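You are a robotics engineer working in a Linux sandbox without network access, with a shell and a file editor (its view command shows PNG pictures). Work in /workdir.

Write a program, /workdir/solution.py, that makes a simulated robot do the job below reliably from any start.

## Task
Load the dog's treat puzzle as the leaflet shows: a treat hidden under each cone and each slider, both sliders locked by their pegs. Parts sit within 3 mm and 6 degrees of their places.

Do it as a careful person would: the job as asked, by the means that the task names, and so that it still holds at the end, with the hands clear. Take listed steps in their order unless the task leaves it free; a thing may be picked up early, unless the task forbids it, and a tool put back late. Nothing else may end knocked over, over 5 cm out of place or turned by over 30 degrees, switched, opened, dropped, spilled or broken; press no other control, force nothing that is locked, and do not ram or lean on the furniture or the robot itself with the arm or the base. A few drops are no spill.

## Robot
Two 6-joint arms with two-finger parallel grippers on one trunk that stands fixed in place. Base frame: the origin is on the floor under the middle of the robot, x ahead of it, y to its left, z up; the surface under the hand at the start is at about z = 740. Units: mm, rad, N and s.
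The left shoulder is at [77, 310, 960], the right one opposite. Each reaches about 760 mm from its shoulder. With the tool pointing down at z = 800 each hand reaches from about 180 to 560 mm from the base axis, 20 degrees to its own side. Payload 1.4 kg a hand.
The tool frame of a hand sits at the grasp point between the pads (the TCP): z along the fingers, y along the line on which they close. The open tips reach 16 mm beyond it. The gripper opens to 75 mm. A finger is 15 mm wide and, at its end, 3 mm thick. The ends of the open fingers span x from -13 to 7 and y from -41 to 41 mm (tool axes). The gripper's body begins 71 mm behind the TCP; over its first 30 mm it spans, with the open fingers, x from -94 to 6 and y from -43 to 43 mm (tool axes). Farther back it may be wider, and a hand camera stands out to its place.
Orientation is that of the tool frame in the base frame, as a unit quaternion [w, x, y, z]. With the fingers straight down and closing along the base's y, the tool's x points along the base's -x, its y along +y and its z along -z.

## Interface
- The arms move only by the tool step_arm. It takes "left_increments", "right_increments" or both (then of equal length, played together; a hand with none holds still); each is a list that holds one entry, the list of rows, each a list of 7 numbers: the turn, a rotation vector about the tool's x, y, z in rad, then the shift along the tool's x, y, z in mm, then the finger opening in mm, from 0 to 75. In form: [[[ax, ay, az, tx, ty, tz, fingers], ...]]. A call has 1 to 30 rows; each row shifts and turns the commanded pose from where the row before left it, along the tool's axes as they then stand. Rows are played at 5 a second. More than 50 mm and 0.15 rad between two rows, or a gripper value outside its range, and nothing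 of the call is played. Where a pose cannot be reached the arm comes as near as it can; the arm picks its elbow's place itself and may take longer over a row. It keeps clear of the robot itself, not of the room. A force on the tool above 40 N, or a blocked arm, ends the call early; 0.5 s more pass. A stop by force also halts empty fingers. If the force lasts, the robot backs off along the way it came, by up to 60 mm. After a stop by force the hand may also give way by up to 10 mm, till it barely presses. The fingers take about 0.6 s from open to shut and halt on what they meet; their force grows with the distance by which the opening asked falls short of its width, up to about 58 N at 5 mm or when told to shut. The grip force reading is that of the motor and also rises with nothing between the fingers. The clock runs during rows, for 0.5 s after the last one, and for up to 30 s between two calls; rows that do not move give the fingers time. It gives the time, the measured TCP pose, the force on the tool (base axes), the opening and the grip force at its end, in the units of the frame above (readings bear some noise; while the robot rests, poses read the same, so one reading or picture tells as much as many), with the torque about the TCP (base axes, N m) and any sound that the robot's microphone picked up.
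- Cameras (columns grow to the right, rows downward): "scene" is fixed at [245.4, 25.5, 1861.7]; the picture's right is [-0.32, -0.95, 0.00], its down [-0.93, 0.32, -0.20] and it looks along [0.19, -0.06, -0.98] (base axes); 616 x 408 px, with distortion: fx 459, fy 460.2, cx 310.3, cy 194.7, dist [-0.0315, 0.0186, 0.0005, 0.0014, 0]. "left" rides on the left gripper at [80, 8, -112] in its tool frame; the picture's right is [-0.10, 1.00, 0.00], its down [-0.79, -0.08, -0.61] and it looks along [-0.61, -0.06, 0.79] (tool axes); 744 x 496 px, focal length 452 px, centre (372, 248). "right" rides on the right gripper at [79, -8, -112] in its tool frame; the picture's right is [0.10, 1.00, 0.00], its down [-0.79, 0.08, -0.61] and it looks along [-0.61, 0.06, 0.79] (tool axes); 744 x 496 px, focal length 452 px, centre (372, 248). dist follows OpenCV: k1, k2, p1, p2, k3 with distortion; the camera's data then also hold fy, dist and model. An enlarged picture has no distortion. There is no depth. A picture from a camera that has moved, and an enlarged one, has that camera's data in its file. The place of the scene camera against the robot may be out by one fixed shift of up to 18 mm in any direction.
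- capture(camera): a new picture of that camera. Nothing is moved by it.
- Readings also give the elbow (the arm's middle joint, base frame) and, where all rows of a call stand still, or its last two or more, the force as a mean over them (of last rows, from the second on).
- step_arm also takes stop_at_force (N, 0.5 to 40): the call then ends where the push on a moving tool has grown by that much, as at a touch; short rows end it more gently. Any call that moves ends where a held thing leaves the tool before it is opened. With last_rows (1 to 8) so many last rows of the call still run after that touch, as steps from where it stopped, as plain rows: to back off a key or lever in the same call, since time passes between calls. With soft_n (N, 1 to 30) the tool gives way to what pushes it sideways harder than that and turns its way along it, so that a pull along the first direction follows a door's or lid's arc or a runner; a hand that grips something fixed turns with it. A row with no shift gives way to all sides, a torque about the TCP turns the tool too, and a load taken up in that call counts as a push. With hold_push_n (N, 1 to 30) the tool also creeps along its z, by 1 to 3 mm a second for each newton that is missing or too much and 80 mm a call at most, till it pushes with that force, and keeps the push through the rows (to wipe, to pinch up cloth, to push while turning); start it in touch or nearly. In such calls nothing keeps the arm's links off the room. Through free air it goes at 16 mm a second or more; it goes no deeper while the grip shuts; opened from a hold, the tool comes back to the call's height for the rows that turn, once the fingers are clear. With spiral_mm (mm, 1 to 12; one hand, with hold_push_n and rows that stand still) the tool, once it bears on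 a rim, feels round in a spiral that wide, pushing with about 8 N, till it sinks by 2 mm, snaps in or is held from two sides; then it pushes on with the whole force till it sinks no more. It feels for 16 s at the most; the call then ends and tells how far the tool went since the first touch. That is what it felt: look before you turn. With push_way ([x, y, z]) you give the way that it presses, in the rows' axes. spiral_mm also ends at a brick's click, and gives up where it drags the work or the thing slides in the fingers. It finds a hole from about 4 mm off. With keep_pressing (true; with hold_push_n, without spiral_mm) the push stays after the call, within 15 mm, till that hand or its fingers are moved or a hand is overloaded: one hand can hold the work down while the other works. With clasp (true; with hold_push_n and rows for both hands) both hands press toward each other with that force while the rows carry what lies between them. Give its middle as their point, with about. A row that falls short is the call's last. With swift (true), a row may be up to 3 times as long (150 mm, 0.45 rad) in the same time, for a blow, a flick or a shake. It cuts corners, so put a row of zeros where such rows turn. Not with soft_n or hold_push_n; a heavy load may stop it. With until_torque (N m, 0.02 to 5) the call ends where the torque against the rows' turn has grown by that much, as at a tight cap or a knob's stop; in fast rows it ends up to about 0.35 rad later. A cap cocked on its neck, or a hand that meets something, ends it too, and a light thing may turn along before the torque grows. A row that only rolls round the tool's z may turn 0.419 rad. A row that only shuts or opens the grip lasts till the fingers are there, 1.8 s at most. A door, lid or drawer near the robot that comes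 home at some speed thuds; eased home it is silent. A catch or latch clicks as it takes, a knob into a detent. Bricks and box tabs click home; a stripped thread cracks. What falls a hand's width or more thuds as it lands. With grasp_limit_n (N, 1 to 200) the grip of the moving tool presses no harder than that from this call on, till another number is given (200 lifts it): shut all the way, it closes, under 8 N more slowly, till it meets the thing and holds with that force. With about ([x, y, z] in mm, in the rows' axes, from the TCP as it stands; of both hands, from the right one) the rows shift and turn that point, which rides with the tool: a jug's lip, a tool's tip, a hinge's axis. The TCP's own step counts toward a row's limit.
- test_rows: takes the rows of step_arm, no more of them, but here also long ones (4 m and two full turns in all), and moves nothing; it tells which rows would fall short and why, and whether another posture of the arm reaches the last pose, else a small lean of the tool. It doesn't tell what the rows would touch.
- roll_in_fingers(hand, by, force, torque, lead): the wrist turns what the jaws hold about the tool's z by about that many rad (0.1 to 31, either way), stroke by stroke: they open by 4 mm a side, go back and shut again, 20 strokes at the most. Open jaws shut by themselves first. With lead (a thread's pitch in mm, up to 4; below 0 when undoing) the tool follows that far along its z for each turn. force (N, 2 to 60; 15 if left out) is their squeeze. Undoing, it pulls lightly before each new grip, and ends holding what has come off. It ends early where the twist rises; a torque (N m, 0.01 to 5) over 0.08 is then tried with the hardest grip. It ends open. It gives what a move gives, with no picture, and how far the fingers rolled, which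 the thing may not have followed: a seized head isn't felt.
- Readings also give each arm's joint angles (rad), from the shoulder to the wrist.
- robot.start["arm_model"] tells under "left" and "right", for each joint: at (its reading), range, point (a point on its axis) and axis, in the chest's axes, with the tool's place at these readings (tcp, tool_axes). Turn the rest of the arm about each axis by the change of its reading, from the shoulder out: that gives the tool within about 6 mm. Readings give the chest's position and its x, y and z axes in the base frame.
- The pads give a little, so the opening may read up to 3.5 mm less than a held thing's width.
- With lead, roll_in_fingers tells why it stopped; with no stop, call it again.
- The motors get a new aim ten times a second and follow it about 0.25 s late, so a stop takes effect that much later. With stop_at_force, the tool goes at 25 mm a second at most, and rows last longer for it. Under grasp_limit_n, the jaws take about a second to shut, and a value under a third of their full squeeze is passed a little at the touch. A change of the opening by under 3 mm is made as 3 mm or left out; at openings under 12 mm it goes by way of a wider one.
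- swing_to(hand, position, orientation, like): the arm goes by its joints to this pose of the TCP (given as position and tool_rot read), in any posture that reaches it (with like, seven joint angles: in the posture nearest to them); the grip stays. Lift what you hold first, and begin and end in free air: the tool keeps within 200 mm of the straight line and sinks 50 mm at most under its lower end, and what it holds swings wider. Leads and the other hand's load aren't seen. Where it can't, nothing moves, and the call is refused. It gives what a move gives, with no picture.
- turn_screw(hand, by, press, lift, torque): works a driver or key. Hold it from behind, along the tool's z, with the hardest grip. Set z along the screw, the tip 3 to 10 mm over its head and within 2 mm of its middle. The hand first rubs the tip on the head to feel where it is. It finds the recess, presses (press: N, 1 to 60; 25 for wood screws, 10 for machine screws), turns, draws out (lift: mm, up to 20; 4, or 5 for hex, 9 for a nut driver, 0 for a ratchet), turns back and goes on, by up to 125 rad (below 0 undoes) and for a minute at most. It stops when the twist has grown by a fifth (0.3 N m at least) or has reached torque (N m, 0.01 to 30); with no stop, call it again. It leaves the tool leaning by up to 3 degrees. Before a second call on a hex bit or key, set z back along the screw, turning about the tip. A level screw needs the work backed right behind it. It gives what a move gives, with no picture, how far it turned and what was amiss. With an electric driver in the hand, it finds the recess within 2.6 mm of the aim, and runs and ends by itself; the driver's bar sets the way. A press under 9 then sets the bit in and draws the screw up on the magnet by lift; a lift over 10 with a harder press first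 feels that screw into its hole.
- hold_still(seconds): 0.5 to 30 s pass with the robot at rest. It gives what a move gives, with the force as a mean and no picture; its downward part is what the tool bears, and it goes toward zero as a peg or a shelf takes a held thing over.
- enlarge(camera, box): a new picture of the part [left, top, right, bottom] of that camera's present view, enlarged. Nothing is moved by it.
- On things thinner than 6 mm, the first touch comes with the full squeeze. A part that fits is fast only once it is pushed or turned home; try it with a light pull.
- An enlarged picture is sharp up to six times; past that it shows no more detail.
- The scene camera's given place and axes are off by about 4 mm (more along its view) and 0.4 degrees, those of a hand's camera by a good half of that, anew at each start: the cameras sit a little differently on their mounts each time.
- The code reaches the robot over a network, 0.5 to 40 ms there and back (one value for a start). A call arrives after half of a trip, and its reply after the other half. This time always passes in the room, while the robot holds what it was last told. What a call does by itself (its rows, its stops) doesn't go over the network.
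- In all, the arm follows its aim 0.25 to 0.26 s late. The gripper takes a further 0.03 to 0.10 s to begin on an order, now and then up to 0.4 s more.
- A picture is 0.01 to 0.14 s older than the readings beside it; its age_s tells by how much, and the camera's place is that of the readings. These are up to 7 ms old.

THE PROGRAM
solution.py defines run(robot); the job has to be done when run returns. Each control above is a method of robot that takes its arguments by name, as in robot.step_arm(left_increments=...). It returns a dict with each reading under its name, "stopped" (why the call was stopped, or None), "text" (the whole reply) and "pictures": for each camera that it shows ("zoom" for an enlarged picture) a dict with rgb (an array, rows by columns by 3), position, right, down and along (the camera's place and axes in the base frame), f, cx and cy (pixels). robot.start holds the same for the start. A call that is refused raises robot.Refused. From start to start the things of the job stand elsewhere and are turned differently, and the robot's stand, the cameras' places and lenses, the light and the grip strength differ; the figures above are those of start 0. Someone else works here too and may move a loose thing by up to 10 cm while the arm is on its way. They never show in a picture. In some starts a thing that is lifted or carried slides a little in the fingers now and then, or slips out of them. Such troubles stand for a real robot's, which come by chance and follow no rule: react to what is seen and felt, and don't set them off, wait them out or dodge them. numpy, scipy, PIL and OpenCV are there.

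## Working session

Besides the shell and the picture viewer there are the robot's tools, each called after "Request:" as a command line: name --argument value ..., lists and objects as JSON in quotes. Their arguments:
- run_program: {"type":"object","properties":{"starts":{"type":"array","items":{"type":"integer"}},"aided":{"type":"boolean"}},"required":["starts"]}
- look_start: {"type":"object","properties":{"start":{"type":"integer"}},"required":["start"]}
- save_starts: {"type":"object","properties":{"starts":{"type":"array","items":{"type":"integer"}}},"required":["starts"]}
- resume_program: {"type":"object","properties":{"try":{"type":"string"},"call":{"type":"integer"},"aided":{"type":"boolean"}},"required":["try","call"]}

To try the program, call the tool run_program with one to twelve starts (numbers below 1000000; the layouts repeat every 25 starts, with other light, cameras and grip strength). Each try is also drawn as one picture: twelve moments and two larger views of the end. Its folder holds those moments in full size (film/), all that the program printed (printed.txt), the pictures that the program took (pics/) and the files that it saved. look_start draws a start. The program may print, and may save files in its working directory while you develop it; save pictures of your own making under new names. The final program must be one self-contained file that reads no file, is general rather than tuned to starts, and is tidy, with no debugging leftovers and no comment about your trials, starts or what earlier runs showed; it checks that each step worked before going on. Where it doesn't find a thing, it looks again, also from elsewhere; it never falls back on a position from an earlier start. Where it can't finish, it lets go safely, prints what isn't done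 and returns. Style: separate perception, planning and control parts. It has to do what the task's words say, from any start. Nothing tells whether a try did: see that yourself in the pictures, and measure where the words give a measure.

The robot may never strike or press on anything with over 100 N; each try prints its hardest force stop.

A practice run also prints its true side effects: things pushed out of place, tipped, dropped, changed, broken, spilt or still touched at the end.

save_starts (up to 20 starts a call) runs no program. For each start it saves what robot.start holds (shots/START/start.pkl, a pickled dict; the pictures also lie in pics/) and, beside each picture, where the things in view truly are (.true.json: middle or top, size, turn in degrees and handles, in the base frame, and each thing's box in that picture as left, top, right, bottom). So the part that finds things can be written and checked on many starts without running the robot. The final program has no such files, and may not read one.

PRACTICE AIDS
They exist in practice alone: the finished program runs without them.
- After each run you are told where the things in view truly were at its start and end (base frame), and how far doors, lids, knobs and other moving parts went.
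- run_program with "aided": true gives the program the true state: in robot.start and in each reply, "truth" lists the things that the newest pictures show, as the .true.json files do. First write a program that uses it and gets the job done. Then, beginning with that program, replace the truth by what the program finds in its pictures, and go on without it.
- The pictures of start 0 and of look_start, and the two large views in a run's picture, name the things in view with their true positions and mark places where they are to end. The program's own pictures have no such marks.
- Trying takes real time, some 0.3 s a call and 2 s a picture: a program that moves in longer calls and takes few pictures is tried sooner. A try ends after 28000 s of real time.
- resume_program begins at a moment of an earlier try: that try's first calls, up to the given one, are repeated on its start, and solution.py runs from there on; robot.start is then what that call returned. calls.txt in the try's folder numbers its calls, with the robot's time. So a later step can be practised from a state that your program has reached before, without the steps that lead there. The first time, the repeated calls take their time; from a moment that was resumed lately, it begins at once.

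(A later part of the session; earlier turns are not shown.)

```bash
cd /workdir/dev; cat src/60_skills.py
```

```text
# ---------------------------------------------------------------- control: picking and placing

GENTLE, FIRM = 3, 20
SLIPS = np.array([moved(*GRIP_POINT + depth * CAMERA[:3, 2]) @ turned(Y, turn) @ moved(*-GRIP_POINT)
                  for depth, turn in grid((-7, 0, 7), np.radians(np.arange(-48, 49, 8)))])


class Handler:
    """Picks parts up and puts them down with one arm.

    `held` is the part in the fingers, in the tool frame, and `board` the board's pose as this hand last saw it.
    """

    def __init__(self, arm, world, planner):
        self.arm, self.hand, self.world, self.planner = arm, arm.hand, world, planner
        self.held = self.board = None

    def travel(self, *goals, rest=4):
        """Goes to the first of these poses to which there is a clear way."""
        arm = self.arm
        points = [body_points(self.hand, arm.read("width")), tip_points(arm.read("width"))]
        if self.held:
            points.append(apply(self.held.pose, self.held.shape.corners[::3]))
        arm.follow(self.planner.route(self.hand, arm.pose, goals, np.vstack(points)), rest=rest)
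        arm.resync()

    def retreat(self):
        if self.arm.pose[2, 3] < TABLE + 90:
            self.arm.rise(35)

    def fix_mount(self):
        """Finds where the camera sits on the hand, from how it sees the fingertips."""
        arm = self.arm
        for pose in self.planner.plain_views(self.hand):
            self.travel(pose)
            arm.look(self.world.bare)
            view = arm.look_closely(apply(arm.pose, tip_points(WIDE_OPEN + 10)))
            shift = fingertip_shift(view, arm.pose, arm.read("width"))
            if shift is not None:
                arm.mount = moved(*shift) @ arm.mount
                return

    def calibrate(self):
        """Learns the arm's errors from three views of the board."""
        self.fix_mount()
        arm, wanted = self.arm, 3
        for pose in self.planner.board_views(self.hand):
            with suppress(Setback):
                self.travel(pose, rest=6)
                view = arm.look(self.world.bare)
                self.accept_board(fit_board(view, search_board(view, self.world.board), [0.04] * 3 + [15] * 3))
                arm.calibration.learn(self.hand, arm.joints, apply(self.board, BOARD.outline),
                                      apply(self.world.board, BOARD.outline), [2, 2, 0.7])
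                wanted -= 1
            if not wanted:
                return
        raise Setback(f"the {self.hand} hand does not see the board")

    def look_around(self, pose):
        """Looks for the missing parts from this tool pose."""
        self.arm.opening = WIDE_OPEN
        self.travel(pose)
        self.world.add(self.world.find_loose(self.arm.look(), filter(self.world.missing, SHAPES), 8))

    def examine(self, thing, pose):
        """Looks from this tool pose at how a thing lies, and strikes it off the list if it is not there."""
        shape, world = thing.shape, self.world
        self.arm.opening, self.board = WIDE_OPEN, world.board
        self.travel(pose, rest=6)
        seen = world.find_loose(self.close_view(thing, 4), [shape], 8)
        found = min(seen, key=lambda other: length(other.middle - thing.middle), default=None)
        if found is None or length(found.middle - thing.middle) > 40:
            world.loose.remove(thing)
            return
        turn = 0.2 if found.on_board else 0.03
        thing.pose = self.measure(found, [turn, turn, 0.2, 5, 5, 3 if found.on_board else 1.5])
        if not thing.on_board:
            thing.pose = on_table(*thing.pose[:2, 3], heading(thing.pose)) if found.upright else shape.grounded(thing.pose, TABLE)

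    def close_view(self, thing, margin=1.2):
        """An enlarged view round a thing, with the placed parts in front of it marked as covered."""
        corners = apply(thing.pose, thing.shape.corners)
        view = self.arm.look_closely(thing.middle + margin * (corners - thing.middle))
        view.board = self.board
        for slot, place in self.world.placed.items():
            other = Thing(slot.shape, self.board @ place)
            if slot.shape is not TREAT and length(other.middle - view.eye) < length(thing.middle - view.eye) - 15:
                view.covered |= grown(view.silhouette(other.shape.pieces, other.pose), 6)
        return view

    @staticmethod
    def trusted(fit, shape):
        if fit.matched < 12 or fit.share < 0.45:
            raise Setback(f"the {shape.name} is not where it should be")
        return fit.pose

    def fit(self, thing, doubt, loyalty=1.0):
        """Fits a part to an enlarged picture; the doubts are along the hand's forward, sideways and upward axes."""
        view, stiffness = self.close_view(thing), stiffness_of(doubt, bearing(self.arm.pose))
        fit = fit_part(view, thing.shape, thing.pose, stiffness, loyalty)
        return fit if fit.share > 0.7 else best_of([fit, fit_shaded(view, thing.shape, thing.pose, stiffness)])

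    def measure(self, thing, doubt):
        return self.trusted(self.fit(thing, doubt), thing.shape)

    def measure_seated(self, slot):
        """Measures where the part in a slot sits."""
        self.track_board()
        near = self.world.placed[slot]
        fit = fit_seated(self.close_view(Thing(slot.shape, self.board @ near)), slot, near)
        self.world.placed[slot] = inverse(self.board) @ self.trusted(fit, slot.shape)

    def find_board(self):
        self.accept_board(refind_board(self.arm.look(), self.world.board))

    def track_board(self):
        view = self.arm.look()
        fit = fit_board(view, self.board, [0.004] * 3 + [1.5] * 3, (8, 6, 4, 3, 2, 2))
        self.accept_board(fit if fit.share > 0.8 else best_of([fit, refind_board(view, self.world.board)]))

    def accept_board(self, fit):
        if fit.matched < 30 or fit.share < 0.5:
            raise Setback("the board is not where it should be")
        self.board = fit.pose

    def pick(self, thing, grip, width):
        arm, shape = self.arm, thing.shape
        arm.opening, self.board = pick_opening(thing, width), self.world.board
        self.travel(look_pose(thing.pose @ grip), rest=8)
        view = arm.look()
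        slid = slide_onto(view, shape, thing.pose, part_mask(view, shape))
        if slid.share < (0.3 if thing.on_board else 0.5):
            raise Setback(f"the {shape.name} is not where it should be")
        seen, turn = Thing(shape, slid.pose), 0.04 if thing.on_board else 0.012
        seen.pose = self.measure(seen, [turn, turn, 0.1, 6, 6, 4])
        arm.move(seen.pose @ grip @ moved(0, 0, -LOOK_BACK / 2), rest=4)
        arm.resync()
        seen.pose = self.measure(seen, [turn, turn, 0.05, 3, 3, 3])
        for _ in range(3):
            arm.move(seen.pose @ grip, stride=5, rest=2)
            seen.pose = self.measure(seen, [turn, turn, 0.05, 2, 2, 2])
            if length((seen.pose @ grip - arm.pose)[:3, 3]) < 1.6:
                break
        self.close_on(seen, width, GENTLE if shape is TREAT else FIRM)
        self.world.loose.remove(thing)
        arm.rise(25)
        self.check_held(sideways=1.5)

    def close_on(self, thing, width, force):
        """Shuts the fingers on a thing, and opens them again if they do not stop at this width."""
        arm, opening = self.arm, self.arm.opening
        arm.set_opening(0, grasp_limit_n=force)
        if not -4.5 < arm.read("width") - width < 2.5:
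            arm.set_opening(opening)
            raise Setback(f"the {thing.shape.name} is not in the fingers")
        self.held = Thing(thing.shape, between_fingers(inverse(arm.pose) @ thing.pose))

    def holds(self):
        """Whether a part is in the fingers; one that has gone is forgotten."""
        if self.arm.read("width") < 5:
            self.held = None
        return self.held is not None

    def check_held(self, sideways=0.3):
        """Measures how the part sits in the fingers, and seeks it all round if it does not show where it was."""
        name = self.held.shape.name
        if not self.holds():
            raise Setback(f"the {name} has slipped out of the fingers")
        shape, tool, doubt = self.held.shape, self.arm.pose, [0.015, 0.04, 0.05, 2, sideways, 2]
        squeezed = tool @ squeeze(shape, self.arm.read("width"))
        before = Thing(shape, squeezed @ self.held.pose)
        fit = self.fit(before, doubt, loyalty=1.05)
        if fit.share < 0.75:
            view = self.close_view(before, 2)
            sought = search_part(view, shape, squeezed @ SLIPS @ self.held.pose,
                                 stiffness_of([0.015, 0.15, 0.05, 8, 1, 8], bearing(tool)))
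            again = self.fit(Thing(shape, sought.pose), doubt)
            if again.share * colour_match(view, shape, again) > (fit.share + 0.08) * colour_match(view, shape, fit):
                fit = again
        change = change_between(before.pose, self.trusted(fit, shape))
        self.held.pose = inverse(tool) @ nudged(tool @ self.held.pose, change)
        if length(change[:3]) > 0.1 or length(change[3:]) > 5:
            raise Slip(f"the {shape.name} has shifted in the fingers")

    def tool_for(self, place, height=0.0):
        """The tool pose that brings the held part this high over a place on the board."""
        return self.board @ raised(place, height) @ inverse(self.held.pose)

    def on_board(self):
        return inverse(self.board) @ self.arm.pose @ self.held.pose

    def miss(self, place):
        """How far the held part is from a place, along the board's axes."""
        return (self.on_board() - place)[:3, 3]

    def align(self, place, tolerance):
        """Servos the held part to a place above the board."""
        for _ in range(6):
            self.arm.move(self.tool_for(place), stride=5, rest=2)
            self.arm.resync()
            self.track_board()
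            self.check_held()
            if np.all(np.abs(self.miss(place)) < tolerance):
                break

    def place(self, slot):
        shape = slot.shape
        grips = turned(Z, spins(shape)) @ inverse(self.held.pose)
        spin = self.planner.best_spin(self.planner.slot_costs(self.hand, slot, grips), shape)
        entry = slot.entry @ spin
        self.board = self.world.board
        self.travel(self.tool_for(entry, 85 - entry[2, 3]), rest=6)
        self.find_board()
        self.check_held()
        self.align(raised(entry, BOARD.TOP + 7 - entry[2, 3]), (2, 2, 3))
        if shape is TREAT:
            self.align(raised(entry, finger_lift(entry @ inverse(self.held.pose))), (0.9, 0.9, 1.5))
        else:
            self.insert(entry, slot.rim - entry[2, 3])
        self.world.placed[slot] = entry
        if shape is SLIDER:
            self.arm.set_opening(SLIDER.width + 6)
            self.held = None
            self.slide(slot)
        else:
            self.release(shape)

    def insert(self, place, depth):
        """Lowers the held part past the rim, which is this far above its place; where it catches, it is moved round."""
        tolerance = (1.5, 0.6, 2) if self.held.shape is SLIDER else (0.8, 0.8, 2)
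        for radius in (2, 2.5, 3.5, 3.5):
            self.align(raised(place, depth + 3), tolerance)
            self.arm.move(self.tool_for(place, depth - 6), stride=1.5, rest=1)
            if self.miss(place)[2] > depth - 3.8:
                self.arm.stir(radius)
            if self.miss(place)[2] < depth - 2.5 and self.seat(place, depth):
                return
        raise Setback(f"the {self.held.shape.name} does not go in")

    def seat(self, place, depth):
        """Presses the held part straight down from where it is; tells whether it went in."""
        for press in (1.5, 4.5):
            self.arm.move(raised(self.arm.pose, -self.miss(place)[2] - press), stride=1.5, rest=1)
            self.track_board()
            self.check_held()
            if not 2 < self.miss(place)[2] < depth - 4:
                break
        return self.miss(place)[2] < depth - 7

    def slide(self, slot):
        """Takes the slider between the fingers lightly and slides it under the lips, up to the channel's end."""
        arm, placed = self.arm, self.world.placed
        self.measure_seated(slot)
        outward, home = np.sign(slot.home[0, 3]), slot.home @ turned(Z, np.pi * (placed[slot][0, 0] < 0))
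        try:
            self.close_on(Thing(SLIDER, self.board @ placed[slot]), SLIDER.width, GENTLE)
            for _ in range(6):
                left = self.world.offset(slot)[0] * outward
                goal = left - 24 if left > 22 else -7
                arm.move(self.tool_for(moved(outward * goal, 0, 0) @ home, -1.5), stride=3, rest=2)
                self.track_board()
                placed[slot] = moved(outward * max(self.miss(home)[0] * outward, 0), 0, 0) @ home
                if goal < 0:
                    break
            arm.relax()
        finally:
            self.release(SLIDER)

    def reach_slider(self, slot, grip):
        """Brings the open fingers round the knob of a slider that sits in its channel."""
        arm, placed = self.arm, self.world.placed
        arm.opening = SLIDER.width + 14
        self.travel(self.world.board @ moved(*placed[slot][:3, 3] + 50 * UP) @ grip, rest=6)
        self.find_board()
        for height in (22, 0):
            self.measure_seated(slot)
            arm.move(self.board @ moved(*placed[slot][:3, 3] + height * UP) @ grip, stride=5, rest=2)

    def centre_treat(self, slot, touch):
        """Strokes a treat towards the middle of its well with the shut fingertips, which carry it a little each time."""
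        arm, world = self.arm, self.world
        top = slot.home[:3, 3] + TREAT.height * UP
        arm.opening = 0.0
        self.travel(world.board @ moved(*top + 60 * UP) @ touch, rest=6)
        self.find_board()
        stroke, press, look_height = 10.0, 1.0, 8 + 70 * max(np.pi - lean(touch) - 0.3, 0)
        for _ in range(8):
            offset = np.append(world.offset(slot), 0)
            start = top + offset + unit(offset) * stroke / 2.6
            arm.move(self.board @ moved(*start + 5 * UP) @ touch, stride=6, rest=2)
            arm.resync()
            self.track_board()
            arm.move(self.board @ moved(*start - press * UP) @ touch, stride=1.5, rest=1)
            arm.sweep(self.board[:3, :3] @ unit(offset) * -stroke)
            arm.rise(look_height, stride=4, rest=2)
            self.measure_seated(slot)
            if length(world.offset(slot)) < AIMED_FIT - 0.8:
                break
            carried = (offset[:2] - world.offset(slot)) @ unit(offset[:2])
            if carried < 0.25:
                press = min(press + 0.8, 5)
            stroke = np.clip(stroke * np.clip(length(world.offset(slot)) / max(carried, 0.1), 0.6, 1.4), 4, 16)
        arm.rise(25)

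    def free_opening(self, shape):
        """An opening at which the fingers are clear of the part between them."""
        return min(max(shape.width, self.arm.read("width")) + (1 if shape is TREAT else 2) * RELEASE_SLACK, WIDE_OPEN)

    def release(self, shape):
        self.arm.set_opening(self.free_opening(shape))
        self.held = None
        self.arm.rise(28, stride=5)

    def set_down(self, spot):
        shape = self.held.shape
        self.board = self.world.board
        self.travel(raised(self.landing(spot), 25))
        self.check_held()
        self.arm.move(raised(self.landing(spot), -2), stride=3, rest=2)
        self.release(shape)
        self.world.loose.append(Thing(shape, spot))

    def landing(self, spot):
        cost, tool = self.planner.landing(self.hand, self.held, self.free_opening(self.held.shape), spot)
        if not np.isfinite(cost):
            raise Setback(f"the {self.held.shape.name} cannot be put down as it is held")
        return tool

    def let_go(self):
        """Lowers the held part, as it is held, onto the table below and opens the fingers."""
        arm, shape = self.arm, self.held.shape
        points = np.vstack([apply(self.held.pose, shape.corners), body_points(self.hand, WIDE_OPEN),
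                            tip_points(arm.read("width"))])
        arm.move(raised(arm.pose, TABLE + 1 - apply(arm.pose, points)[:, 2].min()), stride=4, rest=2)
        self.release(shape)
```

```bash
cd /workdir/dev; cat src/40_planning.py
```

```text
# ---------------------------------------------------------------- planning

TILTS = np.radians([*range(-35, 50, 5), *np.arange(50, 66, 1.5)])
AZIMUTHS = np.radians(np.arange(0, 360, 10))
ALL_TILTS = np.radians(np.arange(-85, 141, 5))
GRIP_POINT = np.array([-1.5, 0.0, 7.0])
EASY_ROOM = np.array([0.5, 0.5, 0.9, 0.6, 0.7, 0.6])
LEAST_ROOM = np.array([0.1, 0.1, 0.42, 0.14, 0.12, 0.06])
FOLDED = np.array([0, -0.2, 2.05, 1.1, 0, 0])
RELEASE_SLACK = 5.0
LOOK_BACK = 40.0
DETOUR_COST = 1.2
ELBOW_ROOM = 190.0
AIMED_FIT = 2.2


class World:
    """What stands where: the loose things, and for each filled slot its part's pose on the board.

    `hidden` tells which of the table's `spots` the scene camera cannot see.
    """

    def __init__(self, table):
        self.table, self.platform, self.board, self.leaflet = table, np.eye(4), None, None
        self.loose, self.placed = [], {}
        self.spots = apply(table, grid(range(180, 830, 30), range(-540, 541, 30), [8]))
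        self.hidden = np.zeros(len(self.spots), bool)

    def vacant(self, shape):
        return [slot for slot in SLOTS if slot.shape is shape and slot not in self.placed]

    def missing(self, shape):
        return len(self.vacant(shape)) > sum(thing.shape is shape for thing in self.loose)

    def add(self, things):
        """Takes in those of these things that are not known yet."""
        self.loose += [thing for thing in things if all(length((thing.pose - other.pose)[:2, 3]) > 22
                                                        for other in self.parts() if other.shape is thing.shape)]

    def neighbours(self, thing):
        """The other loose parts near a thing, first those between it and the robot."""
        near = [other for other in self.loose if 0 < length(other.middle - thing.middle) < ELBOW_ROOM]
        return sorted(near, key=lambda other: length(other.middle - thing.middle + (70, 0, 0)))

    def offset(self, slot):
        return (self.placed[slot] - slot.home)[:2, 3]

    def askew(self, shape):
        return [slot for slot in self.placed if slot.shape is shape and length(self.offset(slot)) > AIMED_FIT]

    def parts(self, without=None):
        """All parts but one loose thing or the part in one slot."""
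        return [thing for thing in self.loose if thing is not without] + [
            Thing(slot.shape, self.board @ place) for slot, place in self.placed.items() if slot is not without]

    def mask_surroundings(self, view, margin):
        """Marks in a view the platform, the leaflet, and all that is beside the table."""
        pixels = np.stack(np.meshgrid(*map(np.arange, view.size)), -1)
        view.covered |= ~over_table(self.table, view.at_height(pixels, TABLE + 20))
        for solid, pose in ((PLATFORM, self.platform), (LEAFLET, self.leaflet)):
            if pose is not None:
                view.covered |= grown(view.silhouette(solid.pieces, pose), margin)

    def find_loose(self, view, shapes, margin):
        """The parts of these shapes that show in a view, other than those in their slots."""
        self.mask_surroundings(view, margin)
        view.board = self.board
        for slot, place in self.placed.items():
            view.covered |= grown(view.silhouette(slot.shape.pieces, self.board @ place), margin)
        return [thing for shape in shapes for thing in find_things(view, shape)]

    def clearance(self, points, without=None, board=True):
        """For each set of points, the least distance from the things on and around the table."""
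        solids = [(PLATFORM, self.platform), (RAILING, self.table), (LEAFLET, self.leaflet),
                  (BOARD.block, self.board if board else None)]
        solids += [(thing.shape, thing.pose) for thing in self.parts(without)]
        distance = np.full(points.shape[:-1], 60.0)
        for solid, pose in solids:
            if pose is not None:
                corners = apply(pose, np.vstack(solid.pieces))
                near = np.all((points > corners.min(0) - 60) & (points < corners.max(0) + 60), -1)
                distance[near] = np.minimum(distance[near], solid.distance(apply(inverse(pose), points[near])))
        return distance.min(-1)

    def bare(self, spots):
        return over_table(self.table, spots, 40) & (self.clearance(spots[:, None]) > 45) & (spots[:, 0] < 640)


@dataclass
class Transfer:
    """One pick and place; the part goes into the slot, or with no slot onto the table at the spot."""
    cost: float
    hand: str
    thing: Thing
    grip: np.ndarray
    width: float
    slot: Slot = None
    spot: np.ndarray = None


def cheapest(transfers):
    return min((transfer for transfer in transfers if np.isfinite(transfer.cost)), key=lambda way: way.cost, default=None)


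def cheapest_grip(thing, grips, width, hand, costs, **target):
    index = np.unravel_index(costs.argmin(), costs.shape)
    return Transfer(costs[index], hand, thing, grips[index], width, **target)


def look_pose(tools):
    """From where the hand looks at a part before it moves in to grip it."""
    return raised(tools @ moved(0, 0, -LOOK_BACK), 12)


def pick_opening(thing, width):
    return min(width + (9 if thing.on_board else 20), WIDE_OPEN)


def grips_at(tip_height, tilts=TILTS):
    """Tool poses in a part's frame, by tilt and azimuth."""
    tilt = tilts[:, None]
    height = tip_height + 9 * np.cos(tilt) + np.where(tilt > 0, 7, -5) * np.sin(tilt)
    return moved(0, 0, height) @ pointing(AZIMUTHS, tilt) @ moved(*-GRIP_POINT)


def all_grips(shape, width, tip_height):
    """Grips from any side; those in which the pads would not meet the part at this width are not numbers."""
    grips = grips_at(tip_height, ALL_TILTS)
    clear = shape.distance(apply(grips, finger_points(width + 1, range(0, 72, 4)))).min(-1) > 0
    meets = shape.distance(apply(grips, grid((-8, -4, 0, 4), [width / 2 - 1], (4, 8, 12)))).min(-1) < 0
    square = (shape is not SLIDER or width == shape.width) | (np.abs(np.sin(2 * AZIMUTHS)) < 0.1)
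    return np.where((clear & meets & square)[..., None, None], grips, np.nan)


def spins(shape):
    """The turns about its own axis that leave a part looking the same."""
    return np.array([0, np.pi]) if shape is SLIDER else AZIMUTHS


def over_spins(shape, costs):
    """For each grip, the least cost over the turns that leave the part looking the same."""
    steps = np.rint(spins(shape) / AZIMUTHS[1]).astype(int)
    return np.min([np.roll(costs, step, -1) for step in steps], 0)


def finger_lift(tools, opening=TREAT.width + RELEASE_SLACK):
    """How far above these poses, given in the board's frame, the fingers have to stay at this opening."""
    points = apply(tools, finger_points(opening, (0, 2, 4, 6, 8, 10, 12, 15, 19, 25, 35)))
    return np.maximum((BOARD.surface(points, 1.2) + 1.2 - points[..., 2]).max(-1), 0)


def varied(tools, merit, count):
    """Poses of high merit that differ from each other, the best first."""
    chosen = []
    for _ in range(count):
        chosen.append(tools[merit.argmax()])
        apart = length(tools[:, :3, 3] - chosen[-1][:3, 3]) / 90, length(tools[:, :3, 1] - chosen[-1][:3, 1]) / 0.6
        merit = merit * (1 - 0.7 * np.exp(-np.hypot(*apart) ** 2))
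    return chosen


class Planner:
    """Chooses parts, hands, grips and paths, and shuns the hands and tool poses listed in `mishaps`."""

    def __init__(self, world, calibration):
        self.world, self.calibration = world, calibration
        self.mishaps = []

    def strain(self, hand, tools):
        """Grows as the joints near their limits or the elbow straightens; infinite beyond reach."""
        room = self.calibration.room(hand, self.calibration.read_joints(hand, tools))
        return np.where(np.all(room > LEAST_ROOM, -1), 4 * np.sum(np.maximum(1 - room / EASY_ROOM, 0) ** 2, -1), np.inf)

    def effort(self, hand, tools, opening, without=None, at_board=False):
        """The cost of working at these tool poses: joint strain, tilt, and nearness to other things."""
        cost = self.strain(hand, tools) + 0.3 * self.strain(hand, raised(tools, 35))
        usable = np.isfinite(cost) & (tools[..., 2, 2] < -0.3) & (np.abs(tools[..., 2, 1]) < 0.5)
        cost[~usable], tools = np.inf, tools[usable]
        body, tips = apply(tools, body_points(hand, opening)), apply(tools, tip_points(opening))
        room = np.min([self.world.clearance(body, without), body[..., 2].min(-1) - TABLE,
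                       self.world.clearance(tips, without, board=not at_board)], 0)
        cost[usable] += np.where((room > 3) & (tips[..., 2].min(-1) > TABLE + 1.5),
                                 2 * np.maximum(1 - room / 20, 0) ** 2, np.inf)
        cost[usable] += 0.6 * (tool_tilt(tools) - 0.25) ** 2 + 8 * tools[:, 2, 1] ** 2
        for other, pose in self.mishaps:
            alike = (other == hand) * np.exp((np.sum(tools[:, :3, :3] * pose[:3, :3], (1, 2)) - 3) / 0.3)
            cost[usable] += (0.1 + 0.6 * alike) * np.exp(-(length(tools[:, :2, 3] - pose[:2, 3]) / 70) ** 2)
        return cost

    def blindness(self, tools, point, without, board):
        """The cost of other things standing between the hand's camera and a point."""
        rays = ((tools @ CAMERA)[..., None, :3, 3] - point) * np.linspace(0.2, 1, 10)[:, None]
        return 3 * np.clip(1 - self.world.clearance(point + rays, without, board) / 20, 0, 1.5) ** 2

    def pick_costs(self, hand, thing, grips, width):
        tools, opening = thing.pose @ grips, pick_opening(thing, width)
        cost = np.maximum(self.effort(hand, tools, opening, thing, thing.on_board),
                          self.effort(hand, look_pose(tools), opening, thing) - 1)
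        usable = np.isfinite(cost)
        cost[usable] += self.blindness(look_pose(tools[usable]), apply(thing.pose, [8 * UP])[0], thing, not thing.on_board)
        if thing.on_board:
            cost[usable] += np.where(finger_lift(inverse(self.world.board) @ tools[usable], opening) > 1, np.inf, 0)
        return cost

    def slot_costs(self, hand, slot, grips):
        """The cost of putting a part into a slot with these grips; a flat view of the board counts against them."""
        board, opening = self.world.board, slot.shape.width + 2 * RELEASE_SLACK
        flat_view = 12 * np.maximum(tool_tilt(grips) - 0.52, 0) ** 2
        if slot.shape is TREAT:
            lift = finger_lift(slot.home @ grips)
            return flat_view + 0.06 * lift + self.effort(hand, board @ raised(slot.home @ grips, lift), opening, None, True)
        places = (slot.entry, slot.home) if slot.shape is SLIDER else (slot.home,)
        cost = np.max([self.effort(hand, board @ place @ grips, opening, None, True) for place in places], 0)
        rim = apply(board, [(*slot.entry[:2, 3], slot.rim)])[0]
        return (cost + flat_view + 0.3 * self.blindness(board @ slot.entry @ grips, rim, None, False)
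                + np.where(finger_lift(slot.home @ grips, opening) > 0.5, np.inf, 0))

    def free_spots(self, count, without=None):
        """Places on the table with room around them, the best first."""
        spots = grid(np.arange(270, 520, 30), np.arange(-330, 200, 30), [TABLE + 5])
        room = np.minimum(self.world.clearance(spots[:, None] + circle(45, 0, 8), without), 45)
        reach = np.max([length(spots[:, :2] - shoulder(hand)[:2]) for hand in SIDE], 0)
        merit, chosen = np.where(room > 8, room - np.maximum(reach - 420, 0) / 4, -np.inf), []
        while len(chosen) < count and np.isfinite(merit.max()):
            chosen.append(spots[merit.argmax()])
            merit[length(spots - chosen[-1]) < 80] = -np.inf
        return [on_table(x, y, 0) for x, y, _ in chosen]

    def next_transfer(self, shape):
        """The first move of the cheapest way to bring loose parts of this shape into their slots."""
        loose = [thing for thing in self.world.loose if thing.shape is shape]
        slots, grips, spots = self.world.vacant(shape), grips_at(shape.tip_height), self.free_spots(3)
        picks = {thing: {hand: self.pick_costs(hand, thing, grips, shape.width) for hand in SIDE}
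                 for thing in loose if thing.upright and not thing.on_board}
        things = [thing for thing in picks if np.isfinite(list(picks[thing].values())).any()]
        if not things:
            return self.last_resort(shape, loose)
        ends = {(hand, slot): over_spins(shape, self.slot_costs(hand, slot, grips)) for hand in SIDE for slot in slots}
        stops = [{hand: self.pick_costs(hand, Thing(shape, spot), grips, shape.width) for hand in SIDE} for spot in spots]
        options = {}
        for thing, slot in itertools.product(things, slots):
            transfer = partial(cheapest_grip, thing, grips, shape.width)
            ways = [transfer(hand, picks[thing][hand] + ends[hand, slot], slot=slot) for hand in SIDE]
            for (spot, stop), step in itertools.product(zip(spots, stops), range(18 if shape is SLIDER else 1)):
                stop = {hand: np.roll(costs, -step, -1) for hand, costs in stop.items()}
                onward = DETOUR_COST + min((stop[hand] + ends[hand, slot]).min() for hand in SIDE)
                ways += [transfer(hand, picks[thing][hand] + over_spins(shape, stop[hand]) + onward,
                                  spot=spot @ turned(Z, AZIMUTHS[step])) for hand in SIDE]
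            options[thing, slot] = min(ways, key=lambda way: way.cost)
        costs = np.array([[min(options[thing, slot].cost, 100) for slot in slots] for thing in things])
        best = cheapest(options[things[i], slots[j]] for i, j in zip(*linear_sum_assignment(costs)))
        if best is None:
            raise Setback(f"the place of a {shape.name} is out of reach")
        return best

    def last_resort(self, shape, things):
        """For parts that no usual grip gets at: a transfer that retrieves one, or else clears a neighbour away."""
        transfers = (self.retrieval(thing, self.free_spots(3, thing)) for thing in things)
        clearings = (self.retrieval(other, [spot for spot in self.free_spots(8)
                                            if length(spot[:3, 3] - thing.middle) > ELBOW_ROOM][:3])
                     for thing in things for other in self.world.neighbours(thing))
        transfer = next(filter(None, itertools.chain(transfers, clearings)), None)
        if transfer is None:
            raise Setback(f"no {shape.name} is within reach" if things else f"no loose {shape.name} is to be seen")
        return transfer

    def retrieval(self, thing, spots):
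        """A transfer that stands a fallen or outlying part up at one of these spots, or else lays it there; or None.

        If no square grip will do, the fingers close askew and so turn the part between them.
        """
        for skews in ((0,), (-0.2, 0.2), (-0.4, 0.4)):
            best = cheapest(way for skew, hold in itertools.product(skews, thing.shape.holds)
                            for way in self._retrievals(thing, spots, skew, *hold))
            if best:
                return best
        return None

    def _retrievals(self, thing, spots, skew, width, tip_height):
        shape, grips = thing.shape, all_grips(thing.shape, width, tip_height)
        skewed = grips @ turned(Z, skew) @ moved(0, 0, -11 * abs(skew))
        room = shape.distance(apply(skewed, finger_points(pick_opening(thing, width), range(0, 72, 4)))).min(-1)
        picks = {hand: self.pick_costs(hand, thing, skewed, width) + np.where(room > 1, width != shape.width, np.inf)
                 for hand in SIDE}
        if not np.isfinite(list(picks.values())).any():
            return
        transfer, leans = partial(cheapest_grip, thing, skewed, width), np.abs(ALL_TILTS[:, None] - ALL_TILTS)
        for spot in spots:
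            uprights = {hand: self.effort(hand, spot @ grips, width + 2 * RELEASE_SLACK, thing) for hand in SIDE}
            stand = {hand: np.min(costs.min(1) + np.where(leans < shape.safe_lean, 4 * leans ** 2, np.inf), 1)[:, None]
                     for hand, costs in uprights.items()}
            yield from (transfer(hand, picks[hand] + stand[hand], spot=spot) for hand in SIDE)
            for lying in [] if thing.upright else spot @ shape.toppled(shape.fallen, 8):
                there = {hand: self.pick_costs(hand, Thing(shape, lying), grips, width) for hand in SIDE}
                onward = 2 * DETOUR_COST + min((there[hand] + stand[hand]).min() for hand in SIDE)
                yield from (transfer(hand, picks[hand] + over_spins(shape, there[hand]) + onward, spot=lying) for hand in SIDE)

    def landing(self, hand, held, opening, spot):
        """The cost and the tool pose of letting a held part go so that it comes to rest at the spot."""
        shape, upright = held.shape, lean(spot) < 0.1
        turns = AZIMUTHS if upright else spins(shape)
        leans = np.linspace(-1, 1, 11) * shape.safe_lean * upright
        tools = (spot @ turned(Z, turns) @ inverse(held.pose))[:, None] @ turned(Y, leans)
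        tools = shape.grounded(tools @ held.pose, TABLE) @ inverse(held.pose)
        costs = self.effort(hand, tools, opening) + 4 * leans ** 2
        costs += (shape is SLIDER) * 3 * np.abs(np.sin(turns))[:, None]
        return costs.min(), tools[np.unravel_index(costs.argmin(), costs.shape)]

    def doubtful(self, thing):
        """Whether a thing needs a close look before it is reached for."""
        troubled = any(length(pose[:2, 3] - thing.middle[:2]) < 70 for _, pose in self.mishaps)
        return not thing.upright or thing.on_board or troubled

    def stroking(self, slot):
        """A hand, and its pose about the point of touch, for stroking a treat across its well, best not forwards."""
        touches = pointing(AZIMUTHS, np.radians([[17], [24], [31], [38], [45]])) @ moved(-5.5, 0, -TIP)
        start = moved(*slot.home[:3, 3] + TREAT.height * UP)
        ends = [moved(*unit(self.world.offset(slot)) * mm, 0) @ start @ touches for mm in (9, -6)]
        lift = np.maximum(*(finger_lift(end, 0) for end in ends))
        forwards = np.maximum(0.2 - touches[..., :2, 2] @ unit(self.world.offset(slot)) / length(touches[..., :2, 2]), 0)
        costs = np.array([0.4 * lift + 1.2 * forwards ** 2 + self.effort(hand, self.world.board @ start @ touches, 0, slot, True)
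                          for hand in SIDE])
        return self._best_hand(costs, touches, slot)

    def sliding(self, slot):
        """A hand and a grip for sliding home a slider that is already in its channel."""
        grips, places = grips_at(SLIDER.tip_height), (self.world.placed[slot], slot.home)
        tools = [self.world.board @ moved(*place[:3, 3]) @ grips for place in places]
        costs = np.max([[self.effort(hand, tool, SLIDER.width + 14, slot, True) for hand in SIDE] for tool in tools], 0)
        return self._best_hand(costs, grips, slot)

    @staticmethod
    def _best_hand(costs, tools, slot):
        hand, *index = np.unravel_index(costs.argmin(), costs.shape)
        if not np.isfinite(costs.min()):
            raise Setback(f"the {slot.name} is out of reach")
        return list(SIDE)[hand], tools[tuple(index)]

    def best_spin(self, costs, shape):
        if not np.isfinite(costs.min()):
            raise Setback(f"the {shape.name} cannot be put there as it is held")
        return turned(Z, spins(shape)[costs.argmin()])

    def folded(self, hand, swings):
        """Tool poses with the arm drawn in and the hand well above the table, swung so far to the arm's own side."""
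        return self.calibration.true_pose(hand, FOLDED + np.outer(SIDE[hand] * np.radians(swings), np.eye(6)[0]))

    def route(self, hand, start, goals, points):
        """Joint readings that lead clear of everything to the first goal that allows it, if need be with the arm drawn in."""
        for goal in goals:
            path = self.arch(hand, start, goal, points)
            if path is not None:
                return path
        hubs = self.folded(hand, range(-45, 76, 15))
        for goal in goals[:3]:
            for hub in hubs[np.argsort(sum(length((hubs - end)[:, :2, 3]) for end in (start, goal)))]:
                legs = self.arch(hand, start, hub, points), self.arch(hand, hub, goal, points)
                if all(leg is not None for leg in legs):
                    return np.vstack(legs)
        raise Setback(f"there is no clear way for the {hand} hand")

    def arch(self, hand, start, goal, points):
        """Joint readings from one tool pose up, across and down to another, clear of everything; or None."""
        to_joints = partial(self.calibration.read_joints, hand)
        ends = np.minimum(self.calibration.room(hand, to_joints(np.array([start, goal]))).min(0), EASY_ROOM)
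        widest, path = -np.inf, None
        for lift, swing in itertools.product((0, 20, 40, 65, 95, 130), (False, True)):
            height = min(start[2, 3], goal[2, 3]) + lift
            tops = [raised(pose, max(height - pose[2, 3], 0)) for pose in (start, goal)]
            across = np.linspace(*to_joints(np.array(tops)), 30) if swing else to_joints(straight(*tops, 30))
            room = self.calibration.room(hand, across)
            poses = self.calibration.true_pose(hand, across)
            reach = length(poses[:, :2, 3] - shoulder(hand)[:2])
            if (np.all(room > np.minimum(EASY_ROOM / 2, ends) - 0.1 * np.maximum(ends, 0.1))
                    and reach.min() > min(reach[0], reach[-1], 260) - 15):
                gaps = self.world.clearance(apply(poses, points))
                if gaps.min() > max(widest + 2, min(4, *gaps[[0, -1]] - 1) if lift > 60 else 4):
                    widest = gaps.min()
                    path = np.vstack([to_joints(straight(start, tops[0])), across, to_joints(straight(tops[1], goal))])
                if widest > 18:
                    break
        return path

    def onward(self, hand, held, opening):
        """The best slot or, failing that, spot on the table for a part that is in the fingers and is free at this opening."""
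        shape, grips = held.shape, turned(Z, spins(held.shape)) @ inverse(held.pose)
        slots = self.world.vacant(shape) if opening < shape.width + 3 * RELEASE_SLACK else []
        transfer = partial(Transfer, hand=hand, thing=held, grip=None, width=None)
        ways = [transfer(self.slot_costs(hand, slot, grips).min(), slot=slot) for slot in slots]
        ways += [transfer(DETOUR_COST + 1 + self.landing(hand, held, opening, spot)[0], spot=spot) for spot in self.free_spots(8)]
        best = cheapest(ways)
        if best is None:
            raise Setback(f"the {shape.name} cannot be put anywhere as it is held")
        return best

    def out_of_the_way(self, hand, tools, eye):
        """Those of these tool poses that are safe, first the ones in which the arm hides least from the eye."""
        *_, elbow, wrist, tool = link_poses(hand, self.calibration.true_joints(hand, tools))
        body = apply(tools, body_points(hand, WIDE_OPEN))
        forearm = np.linspace(elbow[:, :3, 3], wrist[:, :3, 3], 12, axis=1)
        points = np.concatenate([forearm, body[:, ::3]], 1)
        shadows = eye + (points - eye) * ((TABLE - eye[2]) / (points[..., 2:] - eye[2]))
        hiding = 1.0 * over_table(self.world.table, shadows, 30)
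        if self.world.board is not None:
            hiding += 3 * (length(shadows - self.world.board[:3, 3]) < 230)
        costs = hiding.mean(1) + 0.1 * self.strain(hand, tools) + np.where(self.world.clearance(body) > 30, 0, np.inf)
        return tools[np.argsort(costs)][:np.isfinite(costs).sum()]

    def parking_poses(self, hand, eye):
        return self.out_of_the_way(hand, self.folded(hand, range(0, 91, 15)), eye)

    def waiting_poses(self, hand, tool, eye):
        """Poses low over bare table, for a hand that holds a part and keeps it leaning as it does."""
        x, y, yaw = grid(range(280, 470, 60), SIDE[hand] * np.arange(140, 500, 60), AZIMUTHS[::3]).T
        tools = moved(x, y, TABLE + 95) @ turned(Z, yaw) @ moved(*-tool[:3, 3]) @ tool
        below = np.column_stack([x, y, np.full(len(x), TABLE)])
        usable = over_table(self.world.table, below, 110) & (self.world.clearance(below[:, None]) > 35)
        return self.out_of_the_way(hand, tools[usable], eye)

    def lookouts(self, hand):
        """Tool poses well above the table that the hand reaches easily, and where its camera then is."""
        swing, reach, height, yaw, tilt = grid(np.arange(-1.2, 1.3, 0.24), range(260, 560, 58), (125, 160),
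                                               (-0.5, 0, 0.5), np.arange(0, 1.1, 0.25)).T
        tools = moved(*shoulder(hand)[:2], TABLE) @ turned(Z, swing) @ moved(reach, 0, height) @ pointing(yaw, tilt)
        tools = tools[(tools[:, 0, 3] > 280) & (np.abs(tools[:, 1, 3] + 90) < 430)]
        tools = tools[(self.effort(hand, tools, WIDE_OPEN) < 1.0) & (self.strain(hand, tools) < 0.3)]
        return tools, (tools @ CAMERA)[:, :3, 3]

    def plain_views(self, hand):
        """Tool poses in which the hand's camera sees the open fingertips against the bare table."""
        tools, eyes = self.lookouts(hand)
        rays = apply(tools, grid((-2, 13), (-46, -30, 30, 46), [TIP])) - eyes[:, None]
        behind = np.concatenate([eyes[:, None] + rays * (TABLE + z - eyes[:, None, 2:]) / rays[..., 2:] for z in (5, 30)], 1)
        merit = np.minimum(self.world.clearance(behind), 40) * over_table(self.world.table, behind, 90).all(1)
        return varied(tools, merit * (1 - self.effort(hand, tools, WIDE_OPEN) / 4), 4)

    def board_views(self, hand):
        """Tool poses from which the hand's camera sees much of the board."""
        tools, eyes = self.lookouts(hand)
        share = in_sight(apply(inverse(tools), apply(self.world.board, BOARD.points[::8]))).mean(1)
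        rays = eyes - apply(self.world.board, [BOARD.TOP * UP])
        return varied(tools, share * unit(rays)[:, 2] / np.maximum(length(rays), 300), 6)

    def close_look(self, thing):
        """A hand and a tool pose from which its camera has a near, steep and free view of a thing."""
        options = []
        for hand in SIDE:
            tools, eyes = self.lookouts(hand)
            shown = in_sight(apply(inverse(tools), thing.middle + circle(45, 0, 8))).mean(1)
            hindered = self.blindness(tools, thing.middle, thing, not thing.on_board) + self.effort(hand, tools, WIDE_OPEN)
            merit = shown ** 3 * unit(eyes - thing.middle)[:, 2] / length(eyes - thing.middle) / (1 + hindered)
            options.append((merit.max(), hand, tools[merit.argmax()]))
        return max(options, key=lambda option: option[0])[1:]

    def search_views(self, count):
        """Hands and tool poses that look over the table between them, first where the scene camera cannot."""
        options, seen, spots = [], [], self.world.spots
        for hand in SIDE:
            tools, eyes = self.lookouts(hand)
            options += [(hand, tool) for tool in tools]
            seen.append(in_sight(apply(inverse(tools), spots)) & (unit(eyes[:, None] - spots)[..., 2] > 0.6))
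        seen = np.vstack(seen)
        worth = np.where(self.world.hidden, 5.0, 1.0) * (self.world.clearance(spots[:, None]) > 5)
        for _ in range(count):
            best = np.argmax(seen @ worth)
            worth[seen[best]] /= 8
            yield options[best]
```

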